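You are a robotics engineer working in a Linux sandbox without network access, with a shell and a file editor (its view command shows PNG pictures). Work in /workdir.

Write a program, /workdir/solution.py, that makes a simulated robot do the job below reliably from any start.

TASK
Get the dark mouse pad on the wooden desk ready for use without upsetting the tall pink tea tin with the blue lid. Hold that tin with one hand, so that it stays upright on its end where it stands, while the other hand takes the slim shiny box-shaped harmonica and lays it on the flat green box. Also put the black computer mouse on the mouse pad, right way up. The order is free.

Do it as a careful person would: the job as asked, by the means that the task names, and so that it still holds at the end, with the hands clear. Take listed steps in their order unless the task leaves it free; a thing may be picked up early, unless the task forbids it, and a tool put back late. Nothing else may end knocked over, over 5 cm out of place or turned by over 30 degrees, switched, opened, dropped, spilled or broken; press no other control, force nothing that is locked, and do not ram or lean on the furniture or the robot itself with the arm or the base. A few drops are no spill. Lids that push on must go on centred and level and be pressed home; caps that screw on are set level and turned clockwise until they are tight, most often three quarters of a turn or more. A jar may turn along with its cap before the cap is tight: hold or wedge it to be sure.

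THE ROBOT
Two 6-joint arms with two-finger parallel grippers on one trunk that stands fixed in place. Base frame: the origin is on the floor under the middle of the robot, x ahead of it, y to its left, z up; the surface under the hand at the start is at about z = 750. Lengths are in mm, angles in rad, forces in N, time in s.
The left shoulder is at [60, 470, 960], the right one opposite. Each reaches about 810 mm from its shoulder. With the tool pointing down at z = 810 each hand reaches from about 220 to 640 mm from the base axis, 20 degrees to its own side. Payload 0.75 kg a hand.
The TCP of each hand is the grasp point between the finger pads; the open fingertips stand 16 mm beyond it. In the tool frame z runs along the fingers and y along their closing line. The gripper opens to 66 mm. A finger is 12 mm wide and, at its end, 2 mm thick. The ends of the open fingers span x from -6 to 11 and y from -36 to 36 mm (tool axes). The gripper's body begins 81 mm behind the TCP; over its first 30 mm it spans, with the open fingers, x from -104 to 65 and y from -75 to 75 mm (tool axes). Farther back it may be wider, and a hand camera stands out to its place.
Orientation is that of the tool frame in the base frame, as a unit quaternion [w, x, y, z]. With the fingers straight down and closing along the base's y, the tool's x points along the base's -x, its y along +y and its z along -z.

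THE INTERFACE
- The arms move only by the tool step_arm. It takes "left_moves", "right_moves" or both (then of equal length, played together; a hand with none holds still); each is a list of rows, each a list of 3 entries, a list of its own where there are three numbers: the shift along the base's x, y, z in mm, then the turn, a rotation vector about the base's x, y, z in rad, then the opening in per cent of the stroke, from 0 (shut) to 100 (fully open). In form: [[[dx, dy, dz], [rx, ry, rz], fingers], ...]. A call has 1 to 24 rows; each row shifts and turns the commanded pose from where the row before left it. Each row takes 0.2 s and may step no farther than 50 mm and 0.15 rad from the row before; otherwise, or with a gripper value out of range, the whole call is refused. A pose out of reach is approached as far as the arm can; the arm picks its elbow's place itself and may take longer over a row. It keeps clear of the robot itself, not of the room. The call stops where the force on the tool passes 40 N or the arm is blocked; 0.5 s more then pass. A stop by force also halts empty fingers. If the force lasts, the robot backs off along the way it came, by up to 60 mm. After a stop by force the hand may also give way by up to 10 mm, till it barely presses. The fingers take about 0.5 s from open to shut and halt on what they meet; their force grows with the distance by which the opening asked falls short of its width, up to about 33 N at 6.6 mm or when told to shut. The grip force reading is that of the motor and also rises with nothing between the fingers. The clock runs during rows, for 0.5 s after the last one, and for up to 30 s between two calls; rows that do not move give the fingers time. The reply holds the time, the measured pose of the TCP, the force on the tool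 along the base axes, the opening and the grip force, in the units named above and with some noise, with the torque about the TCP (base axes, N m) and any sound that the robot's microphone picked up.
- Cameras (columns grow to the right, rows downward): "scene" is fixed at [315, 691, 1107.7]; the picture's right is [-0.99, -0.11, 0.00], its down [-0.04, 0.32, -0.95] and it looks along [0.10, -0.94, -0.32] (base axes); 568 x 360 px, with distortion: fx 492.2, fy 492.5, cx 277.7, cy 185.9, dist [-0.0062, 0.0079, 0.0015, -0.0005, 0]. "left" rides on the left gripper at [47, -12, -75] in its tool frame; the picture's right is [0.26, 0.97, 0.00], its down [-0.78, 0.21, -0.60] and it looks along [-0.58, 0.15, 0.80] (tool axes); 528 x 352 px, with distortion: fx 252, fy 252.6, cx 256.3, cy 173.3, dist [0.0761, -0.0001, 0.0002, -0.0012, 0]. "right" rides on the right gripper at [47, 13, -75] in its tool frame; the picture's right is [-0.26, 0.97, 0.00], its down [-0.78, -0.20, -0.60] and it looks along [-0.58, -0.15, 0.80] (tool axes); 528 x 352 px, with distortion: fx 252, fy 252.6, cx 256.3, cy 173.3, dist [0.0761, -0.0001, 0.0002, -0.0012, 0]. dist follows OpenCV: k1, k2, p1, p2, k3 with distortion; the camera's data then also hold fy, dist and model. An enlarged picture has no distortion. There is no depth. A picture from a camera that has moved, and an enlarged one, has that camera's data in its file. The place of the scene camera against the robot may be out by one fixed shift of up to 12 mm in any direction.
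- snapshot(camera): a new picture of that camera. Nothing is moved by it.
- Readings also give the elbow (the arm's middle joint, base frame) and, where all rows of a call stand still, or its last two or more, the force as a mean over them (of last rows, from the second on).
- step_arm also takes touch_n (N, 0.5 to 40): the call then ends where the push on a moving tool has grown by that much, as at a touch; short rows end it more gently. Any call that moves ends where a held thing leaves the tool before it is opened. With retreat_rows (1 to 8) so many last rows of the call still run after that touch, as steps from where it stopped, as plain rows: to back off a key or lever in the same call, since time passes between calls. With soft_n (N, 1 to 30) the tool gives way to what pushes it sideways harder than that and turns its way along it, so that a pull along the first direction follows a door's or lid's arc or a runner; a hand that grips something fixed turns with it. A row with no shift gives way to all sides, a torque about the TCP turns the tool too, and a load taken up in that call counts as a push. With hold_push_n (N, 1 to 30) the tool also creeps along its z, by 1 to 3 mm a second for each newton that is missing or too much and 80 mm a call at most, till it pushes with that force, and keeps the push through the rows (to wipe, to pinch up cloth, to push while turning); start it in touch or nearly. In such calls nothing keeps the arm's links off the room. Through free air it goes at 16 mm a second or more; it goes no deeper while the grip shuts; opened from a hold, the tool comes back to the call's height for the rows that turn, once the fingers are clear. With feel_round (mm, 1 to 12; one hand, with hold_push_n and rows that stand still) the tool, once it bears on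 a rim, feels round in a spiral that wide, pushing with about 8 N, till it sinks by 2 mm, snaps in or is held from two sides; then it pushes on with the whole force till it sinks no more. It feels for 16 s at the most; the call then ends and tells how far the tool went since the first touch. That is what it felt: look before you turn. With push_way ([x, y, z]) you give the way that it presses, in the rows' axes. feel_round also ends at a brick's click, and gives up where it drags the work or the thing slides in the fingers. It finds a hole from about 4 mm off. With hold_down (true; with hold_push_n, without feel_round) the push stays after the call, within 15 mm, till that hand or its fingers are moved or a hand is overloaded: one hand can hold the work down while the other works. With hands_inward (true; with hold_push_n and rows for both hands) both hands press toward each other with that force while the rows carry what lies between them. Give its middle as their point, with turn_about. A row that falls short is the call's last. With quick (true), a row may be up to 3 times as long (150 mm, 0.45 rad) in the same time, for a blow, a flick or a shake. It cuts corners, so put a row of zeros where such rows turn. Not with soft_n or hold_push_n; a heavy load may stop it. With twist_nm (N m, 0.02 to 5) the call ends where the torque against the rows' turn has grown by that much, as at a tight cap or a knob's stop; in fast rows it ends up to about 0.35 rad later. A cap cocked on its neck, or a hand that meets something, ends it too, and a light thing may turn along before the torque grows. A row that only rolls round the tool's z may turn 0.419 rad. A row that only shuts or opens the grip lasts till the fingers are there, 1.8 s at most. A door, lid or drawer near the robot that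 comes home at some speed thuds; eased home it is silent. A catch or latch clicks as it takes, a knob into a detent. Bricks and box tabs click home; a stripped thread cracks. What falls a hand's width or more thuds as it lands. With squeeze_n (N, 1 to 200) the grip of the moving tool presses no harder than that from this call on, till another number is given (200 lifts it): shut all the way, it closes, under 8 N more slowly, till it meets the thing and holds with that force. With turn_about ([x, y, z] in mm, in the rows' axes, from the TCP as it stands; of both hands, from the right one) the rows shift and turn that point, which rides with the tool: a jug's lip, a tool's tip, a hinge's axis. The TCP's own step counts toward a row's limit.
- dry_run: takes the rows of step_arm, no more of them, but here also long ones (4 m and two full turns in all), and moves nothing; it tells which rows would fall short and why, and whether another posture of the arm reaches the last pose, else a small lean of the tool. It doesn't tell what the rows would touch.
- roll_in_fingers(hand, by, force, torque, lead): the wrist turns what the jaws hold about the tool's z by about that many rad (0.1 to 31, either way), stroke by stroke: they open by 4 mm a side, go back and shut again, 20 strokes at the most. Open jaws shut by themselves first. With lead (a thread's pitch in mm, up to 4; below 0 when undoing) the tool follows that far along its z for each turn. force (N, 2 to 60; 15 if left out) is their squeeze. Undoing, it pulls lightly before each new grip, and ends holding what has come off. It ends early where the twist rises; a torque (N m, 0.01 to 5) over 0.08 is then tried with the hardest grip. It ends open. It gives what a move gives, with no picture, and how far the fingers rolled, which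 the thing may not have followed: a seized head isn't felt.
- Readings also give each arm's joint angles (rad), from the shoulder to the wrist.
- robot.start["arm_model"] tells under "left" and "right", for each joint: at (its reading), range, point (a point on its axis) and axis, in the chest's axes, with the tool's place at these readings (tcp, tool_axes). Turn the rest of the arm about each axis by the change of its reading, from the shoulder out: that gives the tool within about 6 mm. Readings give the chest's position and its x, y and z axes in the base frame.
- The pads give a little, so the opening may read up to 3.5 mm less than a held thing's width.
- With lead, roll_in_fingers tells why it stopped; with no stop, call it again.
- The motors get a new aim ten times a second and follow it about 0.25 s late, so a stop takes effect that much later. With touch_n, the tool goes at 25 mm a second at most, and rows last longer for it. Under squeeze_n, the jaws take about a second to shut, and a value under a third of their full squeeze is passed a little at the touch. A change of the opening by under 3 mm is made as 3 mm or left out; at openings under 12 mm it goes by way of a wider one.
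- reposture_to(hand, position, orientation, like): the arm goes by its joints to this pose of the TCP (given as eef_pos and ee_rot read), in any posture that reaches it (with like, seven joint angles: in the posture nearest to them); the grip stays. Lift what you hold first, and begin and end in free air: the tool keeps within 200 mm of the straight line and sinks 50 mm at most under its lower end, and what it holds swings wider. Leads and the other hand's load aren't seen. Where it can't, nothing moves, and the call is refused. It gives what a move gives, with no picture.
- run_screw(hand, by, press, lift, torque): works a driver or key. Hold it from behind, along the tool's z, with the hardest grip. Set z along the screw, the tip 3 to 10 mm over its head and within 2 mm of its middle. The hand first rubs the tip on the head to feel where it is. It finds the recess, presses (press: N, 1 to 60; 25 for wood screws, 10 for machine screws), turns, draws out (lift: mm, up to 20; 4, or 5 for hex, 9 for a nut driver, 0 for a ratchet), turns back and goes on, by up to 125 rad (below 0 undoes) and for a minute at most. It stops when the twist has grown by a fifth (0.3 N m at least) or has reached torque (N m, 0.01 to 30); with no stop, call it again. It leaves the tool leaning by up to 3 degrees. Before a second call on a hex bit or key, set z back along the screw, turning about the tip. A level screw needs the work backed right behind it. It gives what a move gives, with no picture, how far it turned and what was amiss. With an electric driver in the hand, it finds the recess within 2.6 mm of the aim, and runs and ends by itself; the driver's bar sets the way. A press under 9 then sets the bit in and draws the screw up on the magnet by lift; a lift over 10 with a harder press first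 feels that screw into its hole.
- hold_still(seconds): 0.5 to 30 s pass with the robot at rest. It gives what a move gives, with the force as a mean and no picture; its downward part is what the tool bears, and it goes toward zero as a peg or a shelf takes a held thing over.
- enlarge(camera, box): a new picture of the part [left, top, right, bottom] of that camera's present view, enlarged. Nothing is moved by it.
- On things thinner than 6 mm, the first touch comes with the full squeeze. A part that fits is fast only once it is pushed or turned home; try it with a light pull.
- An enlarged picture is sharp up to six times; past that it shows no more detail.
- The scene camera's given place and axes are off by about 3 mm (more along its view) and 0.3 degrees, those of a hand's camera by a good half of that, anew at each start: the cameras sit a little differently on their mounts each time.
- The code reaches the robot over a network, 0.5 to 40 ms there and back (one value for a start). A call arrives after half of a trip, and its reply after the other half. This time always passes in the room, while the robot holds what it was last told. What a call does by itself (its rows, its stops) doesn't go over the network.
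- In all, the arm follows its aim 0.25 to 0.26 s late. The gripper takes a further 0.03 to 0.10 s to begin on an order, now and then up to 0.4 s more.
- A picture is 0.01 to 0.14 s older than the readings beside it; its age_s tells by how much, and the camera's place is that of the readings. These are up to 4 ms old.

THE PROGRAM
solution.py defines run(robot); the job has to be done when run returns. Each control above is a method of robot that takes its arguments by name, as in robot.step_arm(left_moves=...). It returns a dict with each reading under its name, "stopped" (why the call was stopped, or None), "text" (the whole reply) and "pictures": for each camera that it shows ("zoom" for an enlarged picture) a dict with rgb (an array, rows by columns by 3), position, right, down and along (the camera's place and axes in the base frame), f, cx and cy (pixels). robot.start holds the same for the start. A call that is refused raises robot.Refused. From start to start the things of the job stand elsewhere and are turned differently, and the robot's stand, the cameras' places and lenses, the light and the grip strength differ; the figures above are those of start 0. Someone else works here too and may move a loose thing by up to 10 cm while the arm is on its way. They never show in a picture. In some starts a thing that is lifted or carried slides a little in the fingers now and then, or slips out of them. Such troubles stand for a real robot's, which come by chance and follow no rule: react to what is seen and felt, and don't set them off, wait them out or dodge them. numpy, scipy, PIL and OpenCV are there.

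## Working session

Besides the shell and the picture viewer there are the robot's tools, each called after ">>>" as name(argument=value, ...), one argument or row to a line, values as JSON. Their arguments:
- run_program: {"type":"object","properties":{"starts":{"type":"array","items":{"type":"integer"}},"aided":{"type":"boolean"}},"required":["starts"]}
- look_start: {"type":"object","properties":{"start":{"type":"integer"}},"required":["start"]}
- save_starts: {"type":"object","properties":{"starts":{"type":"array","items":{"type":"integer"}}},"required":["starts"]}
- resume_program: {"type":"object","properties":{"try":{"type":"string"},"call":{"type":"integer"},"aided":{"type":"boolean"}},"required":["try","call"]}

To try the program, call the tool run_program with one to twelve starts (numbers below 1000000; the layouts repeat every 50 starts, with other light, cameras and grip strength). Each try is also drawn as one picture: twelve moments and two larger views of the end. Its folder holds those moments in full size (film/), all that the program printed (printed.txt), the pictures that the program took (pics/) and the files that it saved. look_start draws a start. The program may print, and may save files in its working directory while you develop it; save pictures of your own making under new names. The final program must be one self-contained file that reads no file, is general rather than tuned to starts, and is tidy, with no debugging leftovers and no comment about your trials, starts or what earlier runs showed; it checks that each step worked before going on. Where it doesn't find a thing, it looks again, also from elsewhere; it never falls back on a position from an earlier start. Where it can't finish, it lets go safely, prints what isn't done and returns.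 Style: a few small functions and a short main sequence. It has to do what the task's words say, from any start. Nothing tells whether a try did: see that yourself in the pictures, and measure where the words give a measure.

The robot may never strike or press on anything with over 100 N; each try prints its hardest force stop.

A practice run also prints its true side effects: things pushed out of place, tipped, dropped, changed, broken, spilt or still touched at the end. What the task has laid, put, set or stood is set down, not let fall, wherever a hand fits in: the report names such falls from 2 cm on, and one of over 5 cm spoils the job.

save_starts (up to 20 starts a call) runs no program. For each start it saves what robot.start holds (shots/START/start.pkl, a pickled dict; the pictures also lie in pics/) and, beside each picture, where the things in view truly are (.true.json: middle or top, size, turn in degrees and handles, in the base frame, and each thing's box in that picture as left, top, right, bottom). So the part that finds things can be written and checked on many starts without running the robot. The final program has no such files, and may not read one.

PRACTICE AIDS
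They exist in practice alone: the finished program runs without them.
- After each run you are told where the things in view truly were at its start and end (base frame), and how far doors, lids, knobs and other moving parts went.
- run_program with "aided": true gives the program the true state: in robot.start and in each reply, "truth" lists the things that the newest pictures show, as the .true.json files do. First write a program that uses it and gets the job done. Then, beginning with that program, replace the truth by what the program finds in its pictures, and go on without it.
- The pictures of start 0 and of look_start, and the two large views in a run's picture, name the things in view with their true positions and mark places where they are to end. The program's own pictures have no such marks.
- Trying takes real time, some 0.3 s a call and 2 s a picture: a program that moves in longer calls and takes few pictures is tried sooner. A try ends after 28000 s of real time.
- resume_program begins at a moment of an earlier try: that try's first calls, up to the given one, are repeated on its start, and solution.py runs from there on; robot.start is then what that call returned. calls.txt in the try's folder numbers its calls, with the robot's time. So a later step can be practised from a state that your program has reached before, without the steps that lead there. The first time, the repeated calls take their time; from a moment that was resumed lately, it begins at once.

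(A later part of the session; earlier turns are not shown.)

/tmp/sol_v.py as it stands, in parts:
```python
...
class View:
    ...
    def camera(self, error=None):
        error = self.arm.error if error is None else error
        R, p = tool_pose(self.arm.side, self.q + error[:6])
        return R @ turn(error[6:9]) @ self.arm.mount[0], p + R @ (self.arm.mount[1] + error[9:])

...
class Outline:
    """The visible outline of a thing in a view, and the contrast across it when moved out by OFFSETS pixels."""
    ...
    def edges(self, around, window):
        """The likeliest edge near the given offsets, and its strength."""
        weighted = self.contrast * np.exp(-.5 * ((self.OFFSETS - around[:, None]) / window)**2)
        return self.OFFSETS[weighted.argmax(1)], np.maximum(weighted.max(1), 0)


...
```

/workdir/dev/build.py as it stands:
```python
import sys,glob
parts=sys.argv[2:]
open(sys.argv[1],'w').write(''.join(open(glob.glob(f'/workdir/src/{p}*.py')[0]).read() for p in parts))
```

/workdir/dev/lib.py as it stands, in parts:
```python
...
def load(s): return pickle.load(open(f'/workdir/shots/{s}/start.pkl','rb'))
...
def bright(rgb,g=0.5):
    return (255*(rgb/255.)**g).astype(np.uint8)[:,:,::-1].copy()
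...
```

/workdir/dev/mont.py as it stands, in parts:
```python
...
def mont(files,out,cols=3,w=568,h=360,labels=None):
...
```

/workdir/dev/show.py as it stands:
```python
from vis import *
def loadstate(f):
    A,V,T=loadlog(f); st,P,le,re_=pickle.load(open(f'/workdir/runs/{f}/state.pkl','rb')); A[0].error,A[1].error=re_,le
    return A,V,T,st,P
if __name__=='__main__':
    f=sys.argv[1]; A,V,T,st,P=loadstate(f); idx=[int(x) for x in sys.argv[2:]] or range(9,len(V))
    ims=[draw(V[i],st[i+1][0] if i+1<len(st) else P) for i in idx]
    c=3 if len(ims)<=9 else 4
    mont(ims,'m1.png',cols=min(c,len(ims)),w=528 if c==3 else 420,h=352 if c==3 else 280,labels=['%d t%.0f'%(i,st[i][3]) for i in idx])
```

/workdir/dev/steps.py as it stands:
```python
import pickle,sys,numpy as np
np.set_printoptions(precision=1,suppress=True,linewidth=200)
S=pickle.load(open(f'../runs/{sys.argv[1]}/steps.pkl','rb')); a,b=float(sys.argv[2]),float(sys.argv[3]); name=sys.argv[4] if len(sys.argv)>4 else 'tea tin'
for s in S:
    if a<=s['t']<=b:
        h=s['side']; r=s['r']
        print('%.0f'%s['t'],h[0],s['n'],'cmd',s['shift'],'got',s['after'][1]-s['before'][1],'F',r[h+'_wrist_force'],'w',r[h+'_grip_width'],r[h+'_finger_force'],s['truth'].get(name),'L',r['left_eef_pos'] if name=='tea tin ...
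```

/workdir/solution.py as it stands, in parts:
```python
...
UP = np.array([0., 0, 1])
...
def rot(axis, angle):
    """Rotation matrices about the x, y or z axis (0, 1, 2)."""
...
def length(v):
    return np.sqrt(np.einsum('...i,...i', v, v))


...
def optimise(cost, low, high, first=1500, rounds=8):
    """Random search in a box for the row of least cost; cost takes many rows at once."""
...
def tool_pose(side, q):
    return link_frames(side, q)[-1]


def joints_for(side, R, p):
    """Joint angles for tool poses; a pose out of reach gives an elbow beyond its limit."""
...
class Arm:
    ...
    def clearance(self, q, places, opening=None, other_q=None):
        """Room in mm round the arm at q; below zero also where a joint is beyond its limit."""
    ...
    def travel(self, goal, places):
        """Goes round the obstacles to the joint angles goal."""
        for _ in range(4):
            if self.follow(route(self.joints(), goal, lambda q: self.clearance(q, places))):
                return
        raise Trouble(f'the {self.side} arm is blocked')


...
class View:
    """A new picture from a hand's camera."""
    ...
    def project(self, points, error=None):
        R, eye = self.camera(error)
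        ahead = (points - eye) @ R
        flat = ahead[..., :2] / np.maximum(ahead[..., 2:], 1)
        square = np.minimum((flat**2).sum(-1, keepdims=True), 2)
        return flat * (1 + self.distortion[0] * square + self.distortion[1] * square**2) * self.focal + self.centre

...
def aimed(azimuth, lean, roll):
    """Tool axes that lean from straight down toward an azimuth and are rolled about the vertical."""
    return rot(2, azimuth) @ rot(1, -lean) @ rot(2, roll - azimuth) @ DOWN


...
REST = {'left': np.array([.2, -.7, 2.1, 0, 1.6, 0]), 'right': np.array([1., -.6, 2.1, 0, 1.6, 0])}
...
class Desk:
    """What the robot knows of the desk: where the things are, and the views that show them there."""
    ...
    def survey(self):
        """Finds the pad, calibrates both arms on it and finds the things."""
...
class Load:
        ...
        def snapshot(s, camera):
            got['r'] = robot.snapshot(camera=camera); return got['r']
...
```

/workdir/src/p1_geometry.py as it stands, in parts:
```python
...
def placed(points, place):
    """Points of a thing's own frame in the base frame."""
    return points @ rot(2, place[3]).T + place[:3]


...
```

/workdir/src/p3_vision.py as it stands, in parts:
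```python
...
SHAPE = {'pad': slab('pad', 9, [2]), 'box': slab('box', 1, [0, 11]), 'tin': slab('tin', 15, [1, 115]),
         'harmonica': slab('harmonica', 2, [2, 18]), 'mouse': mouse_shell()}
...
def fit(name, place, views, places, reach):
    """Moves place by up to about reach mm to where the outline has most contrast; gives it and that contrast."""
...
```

>>> run_program(
  starts=[10,3],
  aided=true,
)

```text
start 10: the program ran to its end; ended at 378 s after 175 calls; force stops 1, the hardest at 40 N; side effects: none; picture: runs/015_start10/film.png
truly, at the start (base frame, mm): tea tin middle [488.0, 140.0, 809.0], turned -44.0 degrees; harmonica middle [471.0, 27.0, 763.0], turned 52.0 degrees; green string box middle [363.0, -161.0, 755.0], turned -13.0 degrees; wireless mouse middle [487.0, -150.0, 769.0], turned 14.0 degrees; mouse pad top [505.0, 91.0, 753.0], turned -90.0 degrees; foam windscreen middle [294.0, 292.0, 981.0], turned 136.0 degrees; microphone middle [287.0, 287.0, 949.0], turned to -0.0 degrees (shut -25.0, open 25.0); microphone mute button middle [257.0, 275.0, 925.0], slid to -0.0 (shut 0.0, open 2.0); microphone plug middle [269.0, 273.0, 866.0], turned -90.0 degrees; computer glass door middle [492.0, -257.0, 958.0], turned to 0.0 degrees (shut 0.0, open 42.0); microphone cable middle [295.0, 296.0, 868.0]; lid middle [488.0, 140.0, 860.0], turned -44.0 degrees; boom head middle [339.0, 347.0, 903.0], turned to -0.0 degrees (shut -45.0, open 12.0); toy robot middle [363.0, -281.0, 820.0], turned -140.0 degrees; green string box flap middle [363.0, -162.0, 761.0], turned to -0.0 degrees (shut 0.0, open 150.0); mouse forward button middle [455.0, -143.0, 769.0], slid to -0.0 (shut 0.0, open 1.0)
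truly, at the end (base frame, mm): tea tin middle [488.0, 144.0, 809.0], turned -44.0 degrees; harmonica middle [470.0, 31.0, 763.0], turned 52.0 degrees; green string box middle [363.0, -161.0, 755.0], turned -13.0 degrees; wireless mouse middle [513.0, -105.0, 769.0], turned 83.0 degrees; mouse pad top [504.0, 95.0, 753.0], turned -90.0 degrees; second mouse button middle [484.0, -85.0, 773.0], slid to -0.0 (shut 0.0, open 1.0); scroll wheel middle [480.0, -100.0, 772.0], turned to -0.0 degrees (shut 0.0, open 360.0); main mouse button middle [480.0, -116.0, 774.0], slid to -0.0 (shut 0.0, open 1.0); mouse forward button middle [494.0, -132.0, 769.0], slid to -0.0 (shut 0.0, open 1.0); mouse back button middle [510.0, -134.0, 769.0], slid to -0.0 (shut 0.0, open 1.0); computer glass door middle [492.0, -257.0, 958.0], turned to 0.0 degrees (shut 0.0, open 42.0); green string box flap middle [363.0, -162.0, 761.0], turned to -0.0 degrees (shut 0.0, open 150.0); green water bottle middle [708.0, -138.0, 887.0], turned -90.0 degrees; lid middle [488.0, 144.0, 860.0], turned -44.0 degrees; mouse pad middle [504.0, 95.0, 751.0], turned -89.0 degrees; foam windscreen middle [294.0, 292.0, 981.0], turned 136.0 degrees
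truly, parts that move: microphone turns from -25 (shut) to 25 (open) degrees: -0 at the start, -0 to -0 on the way, -0 at the end; microphone mute button slides from 0 (shut) to 2 (open) mm: -0 at the start, -0 to -0 on the way, -0 at the end; computer glass door turns from 0 (shut) to 42 (open) degrees: 0 at the start, 0 to 0 on the way, 0 at the end; boom head turns from -45 (shut) to 12 (open) degrees: -0 at the start, -0 to -0 on the way, -0 at the end; green string box flap turns from 0 (shut) to 150 (open) degrees: -0 at the start, -0 to -0 on the way, -0 at the end; mouse forward button slides from 0 (shut) to 1 (open) mm: -0 at the start, -0 to -0 on the way, -0 at the end; forward arrow key slides from 0 (shut) to 4 (open) mm: -0 at the start, -0 to -0 on the way, -0 at the end; end key slides from 0 (shut) to 4 (open) mm: -0 at the start, -0 to -0 on the way, -0 at the end

start 3: the program ran to its end; ended at 337 s after 165 calls; force stops 2, the hardest at 43 N; side effects: none; picture: runs/015_start3/film.png
truly, at the start (base frame, mm): tea tin middle [577.0, 169.0, 809.0], turned 159.0 degrees; harmonica middle [550.0, 21.0, 763.0], turned -173.0 degrees; green string box middle [311.0, -147.0, 755.0], turned 89.0 degrees; wireless mouse middle [438.0, -147.0, 769.0], turned 177.0 degrees; mouse pad top [505.0, 91.0, 753.0], turned -90.0 degrees; computer glass door middle [492.0, -257.0, 958.0], turned to 0.0 degrees (shut 0.0, open 42.0); foam windscreen middle [294.0, 292.0, 981.0], turned 136.0 degrees; boom head middle [339.0, 347.0, 903.0], turned to -0.0 degrees (shut -45.0, open 12.0); microphone middle [287.0, 287.0, 949.0], turned to -0.0 degrees (shut -25.0, open 25.0); lid middle [577.0, 169.0, 860.0], turned 159.0 degrees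; toy robot middle [363.0, -281.0, 820.0], turned -140.0 degrees; second mouse button middle [420.0, -176.0, 773.0], slid to -0.0 (shut 0.0, open 1.0); forward arrow key middle [484.0, 267.0, 778.0], slid to -0.0 (shut 0.0, open 4.0); scroll wheel middle [436.0, -179.0, 772.0], turned to 0.0 degrees (shut 0.0, open 360.0); end key middle [503.0, 267.0, 780.0], slid to -0.0 (shut 0.0, open 4.0); down arrow key middle [484.0, 287.0, 778.0], slid to -0.0 (shut 0.0, open 4.0)
truly, at the end (base frame, mm): tea tin middle [577.0, 169.0, 809.0], turned 159.0 degrees; harmonica middle [550.0, 21.0, 763.0], turned -173.0 degrees; green string box middle [311.0, -147.0, 755.0], turned 89.0 degrees; wireless mouse middle [450.0, -203.0, 769.0], turned 134.0 degrees; mouse pad top [505.0, 91.0, 753.0], turned -90.0 degrees; computer glass door middle [492.0, -257.0, 958.0], turned to 0.0 degrees (shut 0.0, open 42.0); second mouse button middle [417.0, -213.0, 773.0], slid to -0.0 (shut 0.0, open 1.0); scroll wheel middle [427.0, -226.0, 772.0], turned to 0.0 degrees (shut 0.0, open 360.0); main mouse button middle [439.0, -236.0, 773.0], slid to 0.5 (shut 0.0, open 1.0); mouse back button middle [471.0, -223.0, 769.0], slid to -0.0 (shut 0.0, open 1.0); mouse forward button middle [460.0, -234.0, 769.0], slid to -0.0 (shut 0.0, open 1.0); green string box flap middle [312.0, -147.0, 761.0], turned to -0.0 degrees (shut 0.0, open 150.0); foam windscreen middle [294.0, 292.0, 981.0], turned 136.0 degrees; boom head middle [339.0, 347.0, 903.0], turned to -0.0 degrees (shut -45.0, open 12.0); microphone middle [287.0, 287.0, 949.0], turned to -0.0 degrees (shut -25.0, open 25.0); boom upper arm middle [468.0, 480.0, 965.0], turned to 0.0 degrees (shut -12.0, open 45.0)
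truly, parts that move: computer glass door turns from 0 (shut) to 42 (open) degrees: 0 at the start, 0 to 0 on the way, 0 at the end; boom head turns from -45 (shut) to 12 (open) degrees: -0 at the start, -0 to -0 on the way, -0 at the end; microphone turns from -25 (shut) to 25 (open) degrees: -0 at the start, -0 to -0 on the way, -0 at the end; second mouse button slides from 0 (shut) to 1 (open) mm: -0 at the start, -0 to -0 on the way, -0 at the end; forward arrow key slides from 0 (shut) to 4 (open) mm: -0 at the start, -0 to -0 on the way, -0 at the end; scroll wheel turns from 0 (shut) to 360 (open) degrees: 0 at the start, 0 to 0 on the way, 0 at the end; end key slides from 0 (shut) to 4 (open) mm: -0 at the start, -0 to -0 on the way, -0 at the end; down arrow key slides from 0 (shut) to 4 (open) mm: -0 at the start, -0 to -0 on the way, -0 at the end
```

```bash
cd /workdir/runs; for r in 015_start10 015_start3; do tail -n +7 $r/notes.txt | grep -v wait | sed 's/\.0,/,/g; s/\.0\]/]/g' | cut -c1-170; echo; done
```

```text
[9] grasp -20 12 [ -0.48   0.4   -0.13   0.01 -19.97] 0.74
[10] close mouse [-1.1   2.76  0.    0.03] 0.55
[10] before [([487, -150, 769], 14, 0)]
[10] down [-1.69  0.87 -1.1 ] [-9.9 -9.9  4.6] [([487, -150, 769], 14, 0)]
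[10] closed 59.1 10.5 [([487, -150, 769], 13, 0)]
[11] up [ 0.9   0.83 16.  ] 58.1 [([488, -149, 780], 12, 12)]
[12] STOP right 129.90 stopped in row 3 (right hand): the force on the tool changed by as much as was asked; the commanded  [-4.1 -3.9 -0.1] [ 0.79  0.92  1.13 -0.44  1.2
[12] back [ 0.67 -0.02  4.76] 57.4 [([488, -152, 769], 12, 1)]
[12] free [([489, -151, 769], 12, 0)]
[13] close mouse [ 1.94 -2.04  0.   -0.05] 0.60
[13] grasp -20 200 [ -0.46   0.4   -0.14   0.01 -19.95] 0.83
[14] close mouse [-1.34  0.86  0.    0.03] 0.56
[14] before [([489, -151, 769], 12, 0)]
[14] STOP right 147.40 stopped in row 4 (right hand): the force on the tool changed by as much as was asked; the commanded  [-0.3  0.2 -0.5] [ 0.78  0.88  1.14 -0.44  1.2
[14] down [ 0.47  2.4  20.15] [-0.3  0.2 -0.5] [([489, -151, 769], 12, 0)]
[14] closed 0.0 21.5 [([503, -147, 769], 15, 0)]
[15] up [-1.47 -0.67 14.77] 0.0 [([503, -147, 769], 15, 0)]
[16] STOP right 166.10 stopped in row 4 (right hand): the force on the tool changed by as much as was asked; the commanded  [-0.9 -0.1  0.6] [ 0.79  0.86  1.15 -0.44  1.2
[16] back [-0.44 -1.25  1.08] 0.0 [([503, -147, 769], 15, 0)]
[16] free [([503, -147, 769], 15, 0)]
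[17] close mouse [14.96  3.89  0.    0.04] 0.64
[19] search mouse [ 502.68 -143.1   750.      1.83] 0.76 [0.76, 0.35, 0, 0.17]
[19] grasp -25 12 [ -0.59   0.43  -0.2    0.02 -25.03] 1.46
[20] close mouse [-2.5   0.84  0.    0.03] 0.58
[20] before [([503, -147, 769], 15, 0)]
[20] STOP right 198.10 stopped in row 5 (right hand): the force on the tool changed by as much as was asked; the commanded  [-4.  -2.1  0.3] [ 0.78  0.92  1.15 -0.51  1.1
[20] down [-0.78 -0.94 -3.  ] [-4.  -2.1  0.3] [([503, -147, 769], 15, 0)]
[20] closed 59.3 10.0 [([503, -147, 769], 15, 0)]
[21] STOP right 202.60 stopped in row 6 (right hand): the held thing left the tool; the commanded pose is now the measured  [-8.3 -9.   3.5] [ 0.78  0.89  1.14 -0.51  1.2
[21] up [ 0.4  -0.8  18.76] 30.8 [([502, -134, 769], 22, 0)]
[22] STOP right 220.10 stopped in row 4 (right hand): the force on the tool changed by as much as was asked; the commanded  [ 4.3  5.4 -1. ] [ 0.77  0.9   1.14 -0.52  1.1
[22] back [ 4.55  0.14 11.71] 0.0 [([517, -129, 769], 37, 0)]
[22] free [([530, -121, 769], 56, 0)]
[23] close mouse [ 0.4  -3.97  0.   -0.15] 0.19
[25] search mouse [ 528.88 -117.09  750.      2.56] 0.72 [0.72, 0, 0.24, 0.23]
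[25] grasp -25 200 [ -0.02   0.63  -0.02   0.01 -25.02] 0.82
[26] close mouse [-0.8   0.61  0.   -0.03] 0.51
[26] before [([530, -121, 769], 56, 0)]
[26] down [-1.4  -1.24 -0.85] [1.1 1.4 3.9] [([530, -121, 769], 56, 0)]
[26] closed 59.9 26.7 [([529, -122, 769], 55, 0)]
[27] STOP right 258.40 stopped in row 8 (right hand): the held thing left the tool; the commanded pose is now the measured  [-0.4  0.1  1.1] [ 0.82  0.99  0.99 -0.71  1.1
[27] up [ 4.79  2.02 29.06] 0.0 [([526, -112, 769], 69, 0)]
[28] STOP right 279.10 stopped in row 4 (right hand): the force on the tool passed its limit at 40 N (the readings are from [-6.9 -8.1  0.8] [ 0.82  1.02  0.98 -0.72  1.1
[28] back [ 4.89  5.92 17.77] 0.0 [([510, -100, 769], 85, 0)]
[28] free [([510, -100, 769], 87, 0)]
[29] close mouse [-17.18  -4.78   0.     0.13] 0.12
[31] search mouse [510.4  -97.41 750.     3.07] 0.53 [0.53, 0, 0, 0.29]
[31] grasp -16 20 [ -0.93   0.38   0.01  -0.02 -15.9 ] 0.30
[32] close mouse [-1.08  0.47  0.    0.  ] 0.43
[32] before [([510, -100, 769], 87, 0)]
[32] down [-0.68  1.24  0.7 ] [-5.7 -4.6  4.4] [([511, -100, 769], 87, 0)]
[32] closed 59.7 15.7 [([511, -100, 769], 87, 0), ('mouse back button', 0.6)]
[33] up [ 0.85  0.63 13.88] 58.3 [([512, -98, 778], 84, 9)]
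[34] STOP right 337.70 stopped in row 4 (right hand): the force on the tool changed by as much as was asked; the commanded  [-2.6 -3.  -0.3] [ 0.78  0.91  1.13 -0.38  0.8
[34] back [1.95 0.28 5.3 ] 57.8 [([515, -98, 770], 85, 4), ('mouse back button', 0.1)]
[34] free [([515, -99, 769], 85, 0)]
[35] close mouse [ 4.91  0.5   0.   -0.05] 0.50
[35] grasp -22 20 [ -0.13   0.44  -0.01   0.   -21.92] 0.40
[36] close mouse [-0.91 -0.43  0.   -0.  ] 0.42
[36] before [([515, -99, 769], 85, 0)]
[36] down [-0.72 -0.33 -0.69] [-1.9  0.7  4.9] [([514, -100, 769], 84, 0)]
[36] closed 60.8 18.3 [([513, -102, 769], 83, 0)]
[37] up [-0.25  0.91 13.65] 60.6 [([511, -101, 779], 83, 11)]
[38] STOP right 372.00 stopped in row 4 (right hand): the force on the tool changed by as much as was asked; the commanded  [-1.4 -2.1 -0.1] [ 0.78  0.92  1.16 -0.47  0.8
[38] back [-0.78 -1.7   1.27] 60.6 [([513, -105, 769], 83, 0)]
[38] free [([513, -105, 769], 83, 0)]
[39] close mouse [-2.78 -5.03  0.    0.01] 0.61

[9] grasp -20 12 [  0.53  -0.1    0.    -0.   -20.05] 0.02
[10] close mouse [ 2.09 -0.83  0.    0.07] 0.57
[10] before [([438, -147, 769], 177, 0)]
[10] down [-0.81  0.73  1.69] [4.3 3.9 4.3] [([438, -147, 769], 177, 0)]
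[10] closed 61.3 10.3 [([438, -147, 769], 177, 0)]
[11] up [ 0.82 -0.64 18.12] 60.5 [([437, -149, 780], 176, 11)]
[12] STOP right 125.90 stopped in row 6 (right hand): the force on the tool changed by as much as was asked; the commanded  [15.7 15.5  1.8] [ 0.77  0.85  1.22 -0.09  1.1
[12] back [1.32 1.34 3.27] 60.2 [([439, -146, 770], 177, 2)]
[12] free [([439, -146, 769], 177, 0)]
[13] close mouse [-0.31  0.56  0.   -0.09] 0.63
[13] grasp -20 200 [  0.26  -0.1    0.01   0.   -19.9 ] 0.03
[14] close mouse [2.66 0.01 0.   0.1 ] 0.63
[14] before [([439, -146, 769], 177, 0)]
[14] down [ 0.31 -0.25  0.24] [4.3 3.4 5.3] [([439, -146, 769], 177, 0)]
[14] closed 61.0 27.1 [([441, -146, 769], 176, 0)]
[15] up [ 1.37 -0.2  19.57] 59.4 [([440, -146, 780], 173, 11)]
[16] STOP right 163.20 stopped in row 5 (right hand): the force on the tool changed by as much as was asked; the commanded  [-14.1 -14.2   0.7] [ 0.76  0.84  1.21 -0.09  
[16] back [-2.06 -2.21  7.86] 58.3 [([436, -148, 771], 172, 3)]
[16] free [([438, -148, 769], 173, 0)]
[17] close mouse [-2.5  -2.93  0.   -0.08] 0.65
[17] grasp -25 12 [  0.05  -0.1    0.02  -0.   -24.9 ] 0.03
[18] close mouse [ 2.13 -0.09  0.    0.1 ] 0.63
[18] before [([438, -148, 769], 173, 0)]
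[18] STOP right 179.80 stopped in row 7 (right hand): the force on the tool changed by as much as was asked; the commanded  [-6.6 -6.5 -0.5] [ 0.76  0.87  1.2  -0.09  1.1
[18] down [-1.7  -2.19 -1.69] [-6.6 -6.5 -0.5] [([438, -148, 769], 173, 0)]
[18] closed 61.8 10.7 [([437, -148, 769], 173, 0)]
[19] up [ 2.07  0.26 21.42] 49.4 [([435, -157, 769], 164, 0)]
[19] STOP right 186.00 stopped in row 5 (right hand): the held thing left the tool; the commanded pose is now the measured  [0.3 0.2 0. ] [ 0.77  0.82  1.18 -0.08  1.2  -
[20] STOP right 198.50 stopped in row 3 (right hand): the force on the tool changed by as much as was asked; the commanded  [-6.5 -7.   1.2] [ 0.76  0.86  1.2  -0.09  1.1
[20] back [-1.64 -3.63  1.87] 0.0 [([435, -194, 769], 170, 0)]
[20] free [([435, -194, 769], 170, 0)]
[21] close mouse [ 3.51 -8.47  0.   -0.05] 0.30
[23] search mouse [ 438.13 -197.75  750.      4.57] 0.66 [0.66, 0.38, 0.6, 0.37]
[23] grasp -25 200 [  0.59  -0.31   0.05   0.02 -25.06] 0.25
[24] close mouse [ 2.12 -1.05  0.    0.06] 0.58
[24] before [([435, -194, 769], 170, 0)]
[24] STOP right 228.30 stopped in row 4 (right hand): the force on the tool changed by as much as was asked; the commanded  [2.4 2.3 1.8] [ 0.76  0.86  1.25 -0.24  1.26 -
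[24] down [-2.14 -2.34 -2.22] [2.4 2.3 1.8] [([435, -194, 769], 170, 0)]
[24] closed 60.8 27.3 [([435, -194, 769], 171, 1)]
[25] STOP right 232.70 stopped in row 1 (right hand): the held thing left the tool; the commanded pose is now the measured  [-1.1  0.1  0.8] [ 0.77  0.79  1.26 -0.24  1.2
[25] up [ 1.69  6.29 30.68] 0.0 [([442, -197, 769], 156, 0), ('main mouse button', 1.2)]
[26] STOP right 248.70 stopped in row 10 (right hand): the force on the tool passed its limit at 43 N (the readings are fro [-4.6 -4.7  0.3] [ 0.78  0.82  1.22 -0.25  1.2
[26] STOP right 249.80 stopped in row 3 (right hand): the force on the tool changed by as much as was asked; the commanded  [-13.9 -13.9   0.9] [ 0.78  0.82  1.22 -0.25  
[26] back [ 4.86 12.72 29.7 ] 0.0 [([442, -197, 769], 155, 0), ('main mouse button', 1.2)]
[26] free [([442, -197, 769], 155, 0), ('main mouse button', 1.2)]
[27] close mouse [ 4.09 -3.7   0.   -0.25] 0.55
[27] grasp -16 20 [  0.47  -0.39   0.19   0.01 -16.04] 1.19
[28] close mouse [-1.2   0.93  0.   -0.04] 0.57
[28] before [([442, -197, 769], 155, 0), ('main mouse button', 1.2)]
[28] STOP right 268.10 stopped in row 3 (right hand): the force on the tool changed by as much as was asked; the commanded  [8.7 9.7 1.7] [ 0.76  0.92  1.13 -0.31  1.41 -
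[28] down [ 1.36 -1.1   2.76] [8.7 9.7 1.7] [([444, -196, 771], 154, 4), ('main mouse button', 1.1)]
[28] closed 59.9 16.1 [([443, -196, 769], 153, 0), ('mouse back button', 0.2), ('main mouse button', 0.1)]
[29] up [-2.3   0.59 13.13] 56.2 [([440, -195, 776], 152, 9), ('main mouse button', 1.2)]
[30] STOP right 289.90 stopped in row 2 (right hand): the force on the tool changed by as much as was asked; the commanded  [1.4 1.9 3.2] [ 0.76  0.9   1.12 -0.32  1.43 -
[30] back [2.88 1.56 9.67] 52.1 [([444, -196, 769], 147, 0)]
[30] free [([444, -196, 769], 147, 0)]
[31] close mouse [ 2.92 -0.19  0.   -0.12] 0.67
[31] grasp -22 20 [  0.18  -0.26   0.26   0.01 -21.94] 1.85
[32] close mouse [-0.59  1.32  0.   -0.02] 0.59
[32] before [([444, -196, 769], 147, 0)]
[32] down [-1.2   1.42  0.25] [-11.1 -10.    4.7] [([444, -196, 769], 147, 0)]
[32] closed 59.7 14.3 [([443, -196, 769], 147, 0)]
[33] STOP right 312.90 stopped in row 7 (right hand): the held thing left the tool; the commanded pose is now the measured  [-5.5 -3.5  1.6] [ 0.77  0.83  1.2  -0.33  1.3
[33] up [ 2.14  2.73 20.61] 11.6 [([450, -203, 769], 135, 0), ('main mouse button', 0.2)]
[34] STOP right 327.80 stopped in row 8 (right hand): the force on the tool passed its limit at 40 N (the readings are from [-2.  -1.7  0.5] [ 0.78  0.84  1.2  -0.33  1.2
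[34] STOP right 329.30 stopped in row 5 (right hand): the force on the tool changed by as much as was asked; the commanded  [-16.  -15.5   1.7] [ 0.78  0.84  1.19 -0.33  
[34] back [ 0.84  9.78 20.75] 0.0 [([450, -203, 769], 134, 0), ('main mouse button', 0.5)]
[34] free [([450, -203, 769], 134, 0), ('main mouse button', 0.5)]
[35] close mouse [ 6.1  -6.03  0.   -0.21] 0.65
```

```bash
cd /workdir/dev; export OMP_NUM_THREADS=1 OPENBLAS_NUM_THREADS=1; python - <<'E'
from show import *
A,V,T,st,P=loadstate('015_start3')
ims=[cv2.resize(bright(V[i].rgb,.55)[20:260,130:450],None,fx=1.6,fy=1.6,interpolation=cv2.INTER_CUBIC) for i in (10,11,14,15,18,28)]
mont(ims,'m1.png',cols=3,w=512,h=384,labels=['-20 closed','-20 up','-20 hard closed','up','-25 closed','-16 closed'])
E
```

```text
(no output)
```

View /workdir/dev/m1.png

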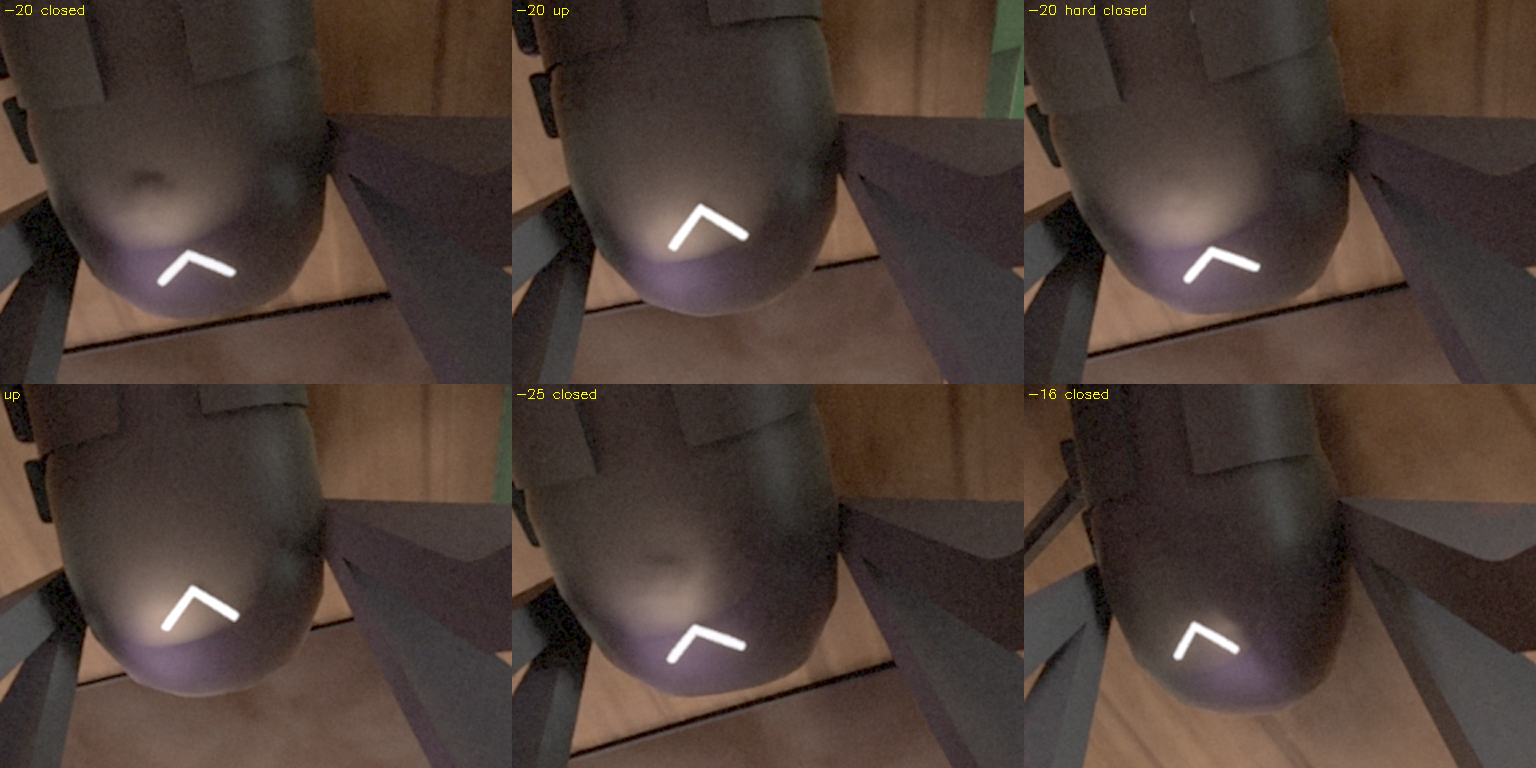

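```bash
cd /workdir; cat > src/w3_zoom.py <<'E'


def run(robot):
    import pickle
    desk = Desk(robot); desk.survey(); arm = desk.right; at = desk.places['mouse']; out = []
    desk.left.travel(REST['left'], desk.places)
    def zoom(camera, half):
        c = robot.snapshot(camera=camera)['pictures'][camera]
        d = (at[:3] + 15 * UP - c['position']) @ np.array([c['right'], c['down'], c['along']]).T
        u = d[:2] / d[2] * c['f'] + (c['cx'], c['cy'])
        if camera != 'scene': u = View(arm).project(at[:3] + 15 * UP)
        h = np.array([half, half * .66]) / d[2] * c['f']
        try: out.append(robot.enlarge(camera=camera, box=[int(x) for x in (*np.maximum(u - h, 0), *np.minimum(u + h, c['rgb'].shape[1::-1]))])['pictures']['zoom'])
        except robot.Refused as e: print(e)
    zoom('scene', 80)
    for az in (np.pi, np.pi / 2, -np.pi / 2, 0):
        way = rot(2, at[3] + az)[:, 0]
        def joints(v):
            return joints_for('right', aimed(v[:, 0], v[:, 1], v[:, 2]), at[:3] + v[:, 3:4] * way + v[:, 4:5] * UP + v[:, 5:6] * np.cross(way, UP))
        def cost(v):
            q = joints(v); R, p = tool_pose('right', q); eye = p + R @ arm.mount[1]; C = R @ arm.mount[0]
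            d = at[:3] + 15 * UP - eye; a = np.einsum('nij,ni->nj', C, d); dist = length(d)
            off = np.maximum(np.abs(a[:, 0] / dist) - .4, 0) + np.maximum(a[:, 1] / dist + .15, 0) + np.maximum(-a[:, 1] / dist - .42, 0) + np.maximum(-a[:, 2] / dist, 0)
            return np.maximum(20 - arm.clearance(q, desk.places), 0) + 100 * off + 20 * (1 + d @ way / dist)**.5 + 10 * np.maximum(.8 - q[:, 2], 0)
        v, c = optimise(cost, [-4, 0, -4, 0, 20, -100], [4, 1.7, 4, 300, 200, 100], 6000, 14); print(az, v, c)
        if c < 14:
            try: arm.travel(joints(v[None])[0], desk.places); zoom('right', 75)
            except Trouble as e: print(e)
    pickle.dump(out, open('zoom.pkl', 'wb'))
E
python dev/build.py solution.py p1 p2 p3 p4 p5 w3 x0
```

```text
(no output)
```

>>> run_program(
  starts=[3],
  aided=true,
)

```text
start 3: the program ran to its end; ended at 122 s after 48 calls; force stops 0; side effects: none; picture: runs/016_start3/film.png
truly, at the start (base frame, mm): tea tin middle [577.0, 169.0, 809.0], turned 159.0 degrees; harmonica middle [550.0, 21.0, 763.0], turned -173.0 degrees; green string box middle [311.0, -147.0, 755.0], turned 89.0 degrees; wireless mouse middle [438.0, -147.0, 769.0], turned 177.0 degrees; mouse pad top [505.0, 91.0, 753.0], turned -90.0 degrees; computer glass door middle [492.0, -257.0, 958.0], turned to 0.0 degrees (shut 0.0, open 42.0); foam windscreen middle [294.0, 292.0, 981.0], turned 136.0 degrees; boom head middle [339.0, 347.0, 903.0], turned to -0.0 degrees (shut -45.0, open 12.0); microphone middle [287.0, 287.0, 949.0], turned to -0.0 degrees (shut -25.0, open 25.0); lid middle [577.0, 169.0, 860.0], turned 159.0 degrees; toy robot middle [363.0, -281.0, 820.0], turned -140.0 degrees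; second mouse button middle [420.0, -176.0, 773.0], slid to -0.0 (shut 0.0, open 1.0); forward arrow key middle [484.0, 267.0, 778.0], slid to -0.0 (shut 0.0, open 4.0); scroll wheel middle [436.0, -179.0, 772.0], turned to 0.0 degrees (shut 0.0, open 360.0); end key middle [503.0, 267.0, 780.0], slid to -0.0 (shut 0.0, open 4.0); down arrow key middle [484.0, 287.0, 778.0], slid to -0.0 (shut 0.0, open 4.0)
truly, at the end (base frame, mm): tea tin middle [577.0, 169.0, 809.0], turned 159.0 degrees; harmonica middle [550.0, 21.0, 763.0], turned -173.0 degrees; green string box middle [311.0, -147.0, 755.0], turned 89.0 degrees; wireless mouse middle [438.0, -147.0, 769.0], turned 177.0 degrees; mouse pad top [505.0, 91.0, 753.0], turned -90.0 degrees; green string box flap middle [312.0, -147.0, 761.0], turned to -0.0 degrees (shut 0.0, open 150.0); second mouse button middle [420.0, -176.0, 773.0], slid to -0.0 (shut 0.0, open 1.0); scroll wheel middle [436.0, -179.0, 772.0], turned to 0.0 degrees (shut 0.0, open 360.0); main mouse button middle [452.0, -178.0, 774.0], slid to -0.0 (shut 0.0, open 1.0); mouse forward button middle [466.0, -163.0, 769.0], slid to -0.0 (shut 0.0, open 1.0); computer glass door middle [492.0, -257.0, 958.0], turned to 0.0 degrees (shut 0.0, open 42.0); foam windscreen middle [294.0, 292.0, 981.0], turned 136.0 degrees; boom head middle [339.0, 347.0, 903.0], turned to -0.0 degrees (shut -45.0, open 12.0); microphone middle [287.0, 287.0, 949.0], turned to -0.0 degrees (shut -25.0, open 25.0); boom upper arm middle [468.0, 480.0, 965.0], turned to 0.0 degrees (shut -12.0, open 45.0); lower case fan middle [405.0, -460.0, 864.0], turned to 0.0 degrees (shut 0.0, open 360.0)
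truly, parts that move: computer glass door turns from 0 (shut) to 42 (open) degrees: 0 at the start, 0 to 0 on the way, 0 at the end; boom head turns from -45 (shut) to 12 (open) degrees: -0 at the start, -0 to -0 on the way, -0 at the end; microphone turns from -25 (shut) to 25 (open) degrees: -0 at the start, -0 to -0 on the way, -0 at the end; second mouse button slides from 0 (shut) to 1 (open) mm: -0 at the start, -0 to -0 on the way, -0 at the end; forward arrow key slides from 0 (shut) to 4 (open) mm: -0 at the start, -0 to -0 on the way, -0 at the end; scroll wheel turns from 0 (shut) to 360 (open) degrees: 0 at the start, 0 to 0 on the way, 0 at the end; end key slides from 0 (shut) to 4 (open) mm: -0 at the start, -0 to -0 on the way, -0 at the end; down arrow key slides from 0 (shut) to 4 (open) mm: -0 at the start, -0 to -0 on the way, -0 at the end
3.141592653589793 [ -0.66   1.16  -1.3   97.87  66.88 -29.1 ] 6.665126276114833
1.5707963267948966 [ -0.74   0.2   -3.41  35.63  77.28 -46.83] 15.3926014347409
-1.5707963267948966 [ -0.38   1.05  -0.25  85.11  53.41 -31.06] 2.869646798452405
0 [  0.39   1.35   2.08  56.2  118.48  92.29] 12.841017312320913
```

```bash
cd /workdir/dev; export OMP_NUM_THREADS=1 OPENBLAS_NUM_THREADS=1; python - <<'E'
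from show import *
Z=pickle.load(open('../runs/016_start3/zoom.pkl','rb')); print([(z['rgb'].shape,z['f'],z['position'],z['along']) for z in Z])
mont([bright(z['rgb'],.5) for z in Z],'m1.png',cols=2,w=700,h=460)
E
```

```text
[((357, 568, 3), 7481.4, array([ 103.9, 2559.1, 1518.4]), array([ 0.09, -0.97, -0.23])), ((354, 528, 3), 656.5, array([367.7,  21.1, 796.4]), array([ 0.4 , -0.92,  0.01])), ((354, 528, 3), 535.5, array([ 274.5, -133.7,  801.9]), array([ 0.87, -0.48,  0.09])), ((354, 528, 3), 722.8, array([ 291.1, -274.1,  879.8]), array([ 0.53,  0.84, -0.11]))]
```

View /workdir/dev/m1.png

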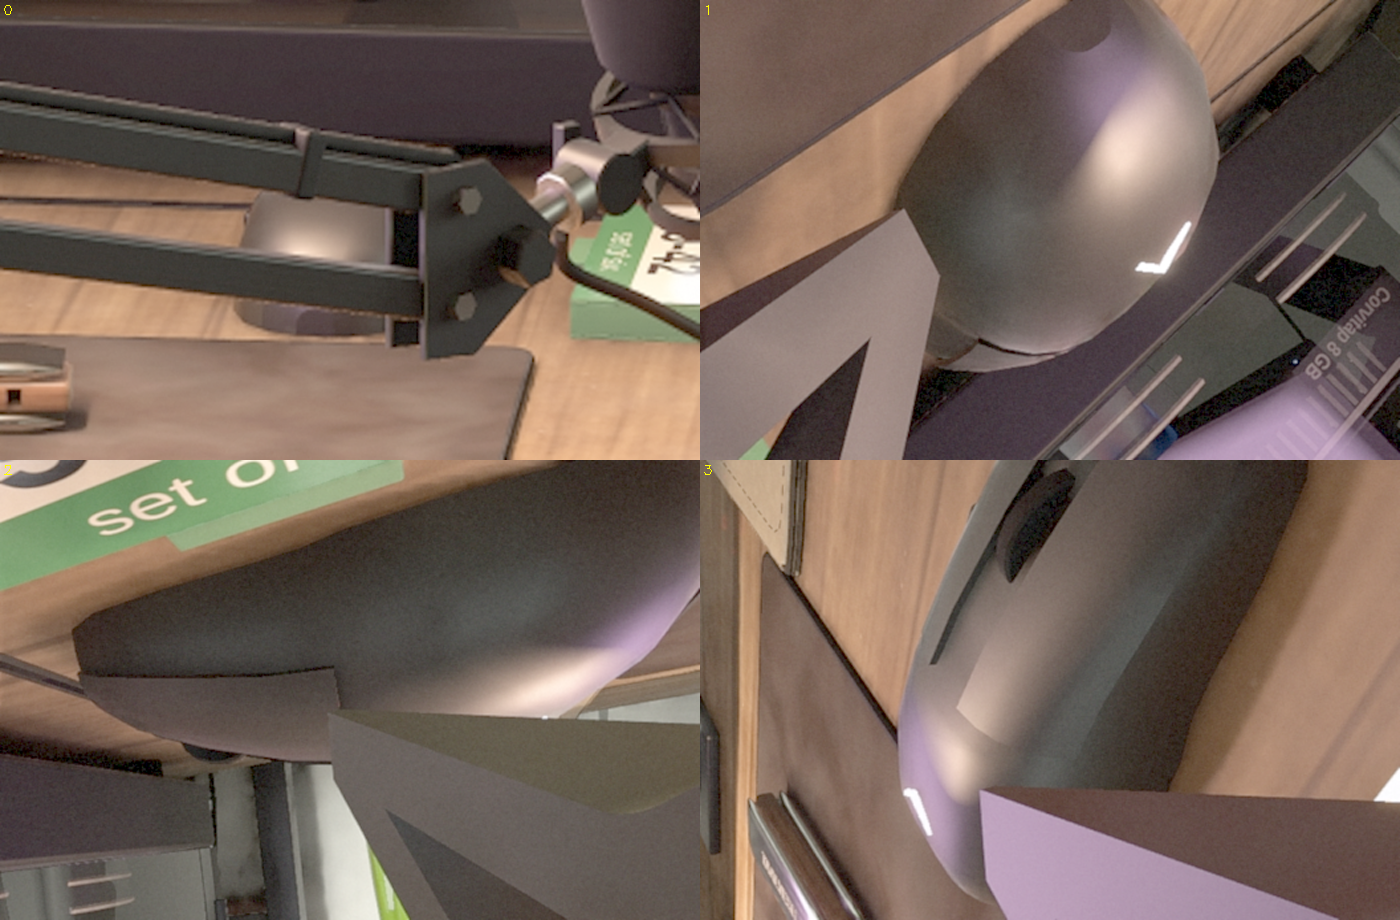

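```bash
cd /workdir/dev; export OMP_NUM_THREADS=1 OPENBLAS_NUM_THREADS=1; cat > shell.py <<'E'
from show import *
X=np.array([-58.5,-56,-50,-42,-32,-20,-8,8,26,44,53,58.5])
def shell(w,h,pr):
    prof=[(pr[0],0.02),(1,pr[1]),(pr[2],.45),(pr[3],.7),(pr[4],.9),(0,1)]
    return np.array([(x,s*y*a,z*t) for x,a,t in zip(X,w,h) for y,z in prof for s in (1,-1)])
old=np.array([(-58.5,5,10),(-55,15,19),(-46,24,28),(-34,30,35),(-20,31.5,38),(0,30,37),(20,29,33),(40,27.5,27),(52,25,22),(58.5,19,18)])
v0=np.r_[np.interp(X,old[:,0],old[:,1]),np.interp(X,old[:,0],old[:,2]),.98,.15,.94,.8,.52]
n=len(X); mk=lambda v:shell(v[:n],v[n:2*n],v[2*n:2*n+5])
eps=[]
for f in ('012_start5','012_start10','015_start3','015_start10','016_start3','011_start5'):
    A,V,T,st,P=loadstate(f); groups={}
    for i,vw in enumerate(V):
        tr={t['name']:t for t in st[i][2] or [] if 'centre' in t}; m=tr.get('wireless mouse'); pd=tr.get('mouse pad')
        if not m or m['tilt'] or m['centre'][2]!=769 or vw.camera()[1][2]<880: continue
        groups.setdefault((tuple(m['centre']),m['yaw']),[]).append(vw)
    for (c,y),vs in groups.items():
        tp=T['pad']; at=np.r_[placed((np.r_[c[:2],750]-tp[:3])@rot(2,tp[3]),P['pad'])[:2],750,np.radians(y+90)+P['pad'][3]-tp[3]]
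        vs=[w for w in vs if Outline(w,'mouse',at,{'pad':P['pad']}).share>.5]
        if vs: eps.append([f,at,vs,{'pad':P['pad'],'box':P['box'],'tin':P['tin']}])
print(len(eps),sum(len(e[2]) for e in eps))
def report():
    E=[]
    for f,at,vs,pl in eps:
        for w in vs:
            a,q=fit('mouse',at,[w],pl,8); d=a-at; E.append(np.r_[(d[:3]@rot(2,at[3]))[:2],np.degrees(d[3]),q,length(w.camera()[1]-at[:3])])
    E=np.array(E); c=E[:,4]<260
    for m in (c,~c): print(m.sum(),'mean',E[m].mean(0),'sd',E[m].std(0))
if __name__=='__main__':
  report(); v=v0.copy(); off={}
  for it in range(5):
    S.SHAPE['mouse']=mk(v); data=[]
    for f,at,vs,pl in eps:
        for w in vs:
            a=off.get(id(w),at); a,q=fit('mouse',a,[w],pl,5); a[3]=at[3]+.3*(a[3]-at[3]); off[id(w)]=a
            L=Outline(w,'mouse',a,pl)
            if L.share<.4 or q<.35: continue
            o,s=L.edges(np.zeros(len(L.pixels)),3); data.append((w,a,at,L.pixels+o[:,None]*L.normals,L.normals,s))
    def res(u):
        sh=mk(u); out=[]
        for w,a,at,px,nr,s in data:
            pr=w.project(placed(sh,a)); r=((pr@nr.T).max(0)-(px*nr).sum(1))*s
            B=np.c_[nr,nr[:,0]*(px-px.mean(0))[:,1]/60-nr[:,1]*(px-px.mean(0))[:,0]/60]*s[:,None]
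            c=np.linalg.solve(B.T@B+np.diag([.5,.5,8]),B.T@r); r=r-B@c
            out+= [r/(1+r**2)**.25,c*(.7,.7,2.8)]
        return np.r_[np.concatenate(out),(u-v0)[:2*n]/1.5,(u-v0)[2*n:]/.04,np.diff(u[3:n-1]-v0[3:n-1],2),np.diff(u[n+2:2*n]-v0[n+2:2*n],2)]
    r=least_squares(res,v,max_nfev=6,diff_step=3e-3); v=r.x; print(it,len(data),'%.0f'%r.cost)
  print(v[:n],v[n:2*n],v[2*n:]); S.SHAPE['mouse']=mk(v); report(); np.save('shell.npy',v)
E
time python shell.py
```

```text
21 71
27 mean [  1.06   0.18   0.65   0.59 208.79] sd [ 1.37  1.55  2.06  0.07 33.63]
44 mean [ -0.97  -0.09   0.17   0.76 364.62] sd [ 1.58  0.96  1.42  0.08 60.23]
0 71 290
1 71 269
2 71 273
3 71 267
4 71 270
[ 3.92 11.91 20.23 25.25 28.45 29.8  29.47 28.48 27.08 25.26 23.91 18.21] [ 6.56 14.15 22.89 29.89 35.37 38.33 38.16 37.02 33.12 26.29 20.63 15.02] [1.   0.14 0.97 0.85 0.63]
27 mean [  0.58  -0.67   0.22   0.65 208.79] sd [ 1.5   0.95  1.05  0.06 33.63]
44 mean [ -1.08  -0.18  -0.08   0.78 364.62] sd [ 1.37  0.89  1.04  0.07 60.23]
real	0m12.757s
user	0m12.354s
sys	0m0.368s
```

```bash
cd /workdir/dev; for r in 015_start10 015_start3; do grep -E "wait| up |closed" ../runs/$r/notes.txt | sed 's/\.0,/,/g; s/\.0\]/]/g' | cut -c1-100 | grep -v "wait 0.0" | head -12; done; python steps.py 015_start3 178 187 'wireless mouse' | cut -c1-170; python steps.py 015_start3 226 234 'wireless mouse' | cut -c1-170;  python steps.py 015_start10 250 259 'wireless mouse' | cut -c1-170; ls ../runs/015_start3/film
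```

```text
[10] closed 59.1 10.5 [([487, -150, 769], 13, 0)]
[11] up [ 0.9   0.83 16.  ] 58.1 [([488, -149, 780], 12, 12)]
[11] wait 58.0 [([490, -148, 782], 11, 13)]
[11] wait 57.8 [([490, -147, 783], 11, 14)]
[14] closed 0.0 21.5 [([503, -147, 769], 15, 0)]
[15] up [-1.47 -0.67 14.77] 0.0 [([503, -147, 769], 15, 0)]
[20] closed 59.3 10.0 [([503, -147, 769], 15, 0)]
[21] up [ 0.4  -0.8  18.76] 30.8 [([502, -134, 769], 22, 0)]
[26] closed 59.9 26.7 [([529, -122, 769], 55, 0)]
[27] up [ 4.79  2.02 29.06] 0.0 [([526, -112, 769], 69, 0)]
[32] closed 59.7 15.7 [([511, -100, 769], 87, 0), ('mouse back button', 0.6)]
[33] up [ 0.85  0.63 13.88] 58.3 [([512, -98, 778], 84, 9)]
[10] closed 61.3 10.3 [([438, -147, 769], 177, 0)]
[11] up [ 0.82 -0.64 18.12] 60.5 [([437, -149, 780], 176, 11)]
[11] wait 60.5 [([437, -150, 781], 176, 12)]
[11] wait 60.5 [([437, -150, 782], 176, 13)]
[14] closed 61.0 27.1 [([441, -146, 769], 176, 0)]
[15] up [ 1.37 -0.2  19.57] 59.4 [([440, -146, 780], 173, 11)]
[15] wait 59.4 [([441, -145, 782], 173, 13)]
[15] wait 59.4 [([442, -144, 783], 173, 15)]
[18] closed 61.8 10.7 [([437, -148, 769], 173, 0)]
[19] up [ 2.07  0.26 21.42] 49.4 [([435, -157, 769], 164, 0)]
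[19] wait 25.7 [([436, -169, 769], 167, 0)]
[24] closed 60.8 27.3 [([435, -194, 769], 171, 1)]
180 r 7 cmd [  0.1   0.9 -21.5] got [ -1.2  -1.  -23.2] F [-6.6, -6.5, -0.5] w 65.9 0.0 ([438.0, -148.0, 769.0], 173.0, 0) L  touch_n
181 r 3 cmd [0. 0. 0.] got [0.2 0.7 0.5] F [-7.9, -7.1, -0.5] w 61.8 10.7 ([437.0, -148.0, 769.0], 173.0, 0) L  squeeze_n
183 r 5 cmd [ 2.5  2.5 28.9] got [-1.3 -3.  11.7] F [-2.1, -1.6, -8.4] w 58.3 0.9 ([435.0, -156.0, 769.0], 173.0, 0) L 
184 r 4 cmd [1.2 2.9 6.3] got [3.4 3.3 9.7] F [8.6, 8.3, -5.4] w 49.4 9.7 ([435.0, -157.0, 769.0], 164.0, 0) L 
186 r 24 cmd [0. 0. 0.] got [-0.2  3.2  5.5] F [0.3, 0.2, 0.0] w 25.7 0.1 ([436.0, -169.0, 769.0], 167.0, 0) L 
227 r 6 cmd [ -0.4   0.3 -20.9] got [ -2.4  -1.8 -23. ] F [-1.8, -3.0, 6.3] w 65.9 0.1 ([435.0, -194.0, 769.0], 170.0, 0) L  touch_n
228 r 11 cmd [2.1 2.1 0.9] got [ 0.2  0.1 -0.1] F [2.4, 2.3, 1.8] w 65.9 0.1 ([435.0, -194.0, 769.0], 170.0, 0) L  touch_n
230 r 3 cmd [0. 0. 0.] got [0.3 0.1 0.6] F [6.0, 5.0, 2.1] w 60.8 27.3 ([435.0, -194.0, 769.0], 171.0, 1) L  squeeze_n
232 r 5 cmd [ 2.5  2.5 28.1] got [ 0.9  4.2 24.5] F [-4.9, -2.1, 1.4] w 47.5 25.5 ([433.0, -195.0, 769.0], 165.0, 0) L 
233 r 7 cmd [ -4.1  -7.3 -18.8] got [0.8 2.1 6.1] F [-1.1, 0.1, 0.8] w 0.0 18.1 ([442.0, -197.0, 769.0], 156.0, 0) L 
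251 r 5 cmd [ -6.5  -4.7 -39.5] got [ -1.5  -0.4 -13.4] F [3.3, 2.7, 4.0] w 65.9 0.0 ([530.0, -121.0, 769.0], 56.0, 0) L 
252 r 2 cmd [-0.5  0.4 -2.3] got [ 0.3 -0.3 -1.6] F [2.6, 3.6, 5.0] w 65.9 0.0 ([530.0, -121.0, 769.0], 56.0, 0) L 
254 r 8 cmd [ -1.    0.4 -22.6] got [ -2.1  -0.5 -23.5] F [1.1, 1.4, 3.9] w 65.9 0.1 ([530.0, -121.0, 769.0], 56.0, 0) L  touch_n
255 r 3 cmd [0. 0. 0.] got [-0.   1.2  0.6] F [-1.6, -2.3, 6.6] w 59.9 26.7 ([529.0, -122.0, 769.0], 55.0, 0) L  squeeze_n
258 r 8 cmd [ 5.1  5.4 42.2] got [ 4.7  1.9 29. ] F [-0.4, 0.1, 1.1] w 0.0 21.1 ([526.0, -112.0, 769.0], 69.0, 0) L 
00_0s.png
01_22s.png
02_44s.png
03_70s.png
04_94s.png
05_111s.png
06_136s.png
07_167s.png
08_196s.png
09_252s.png
10_298s.png
11_337s.png
```

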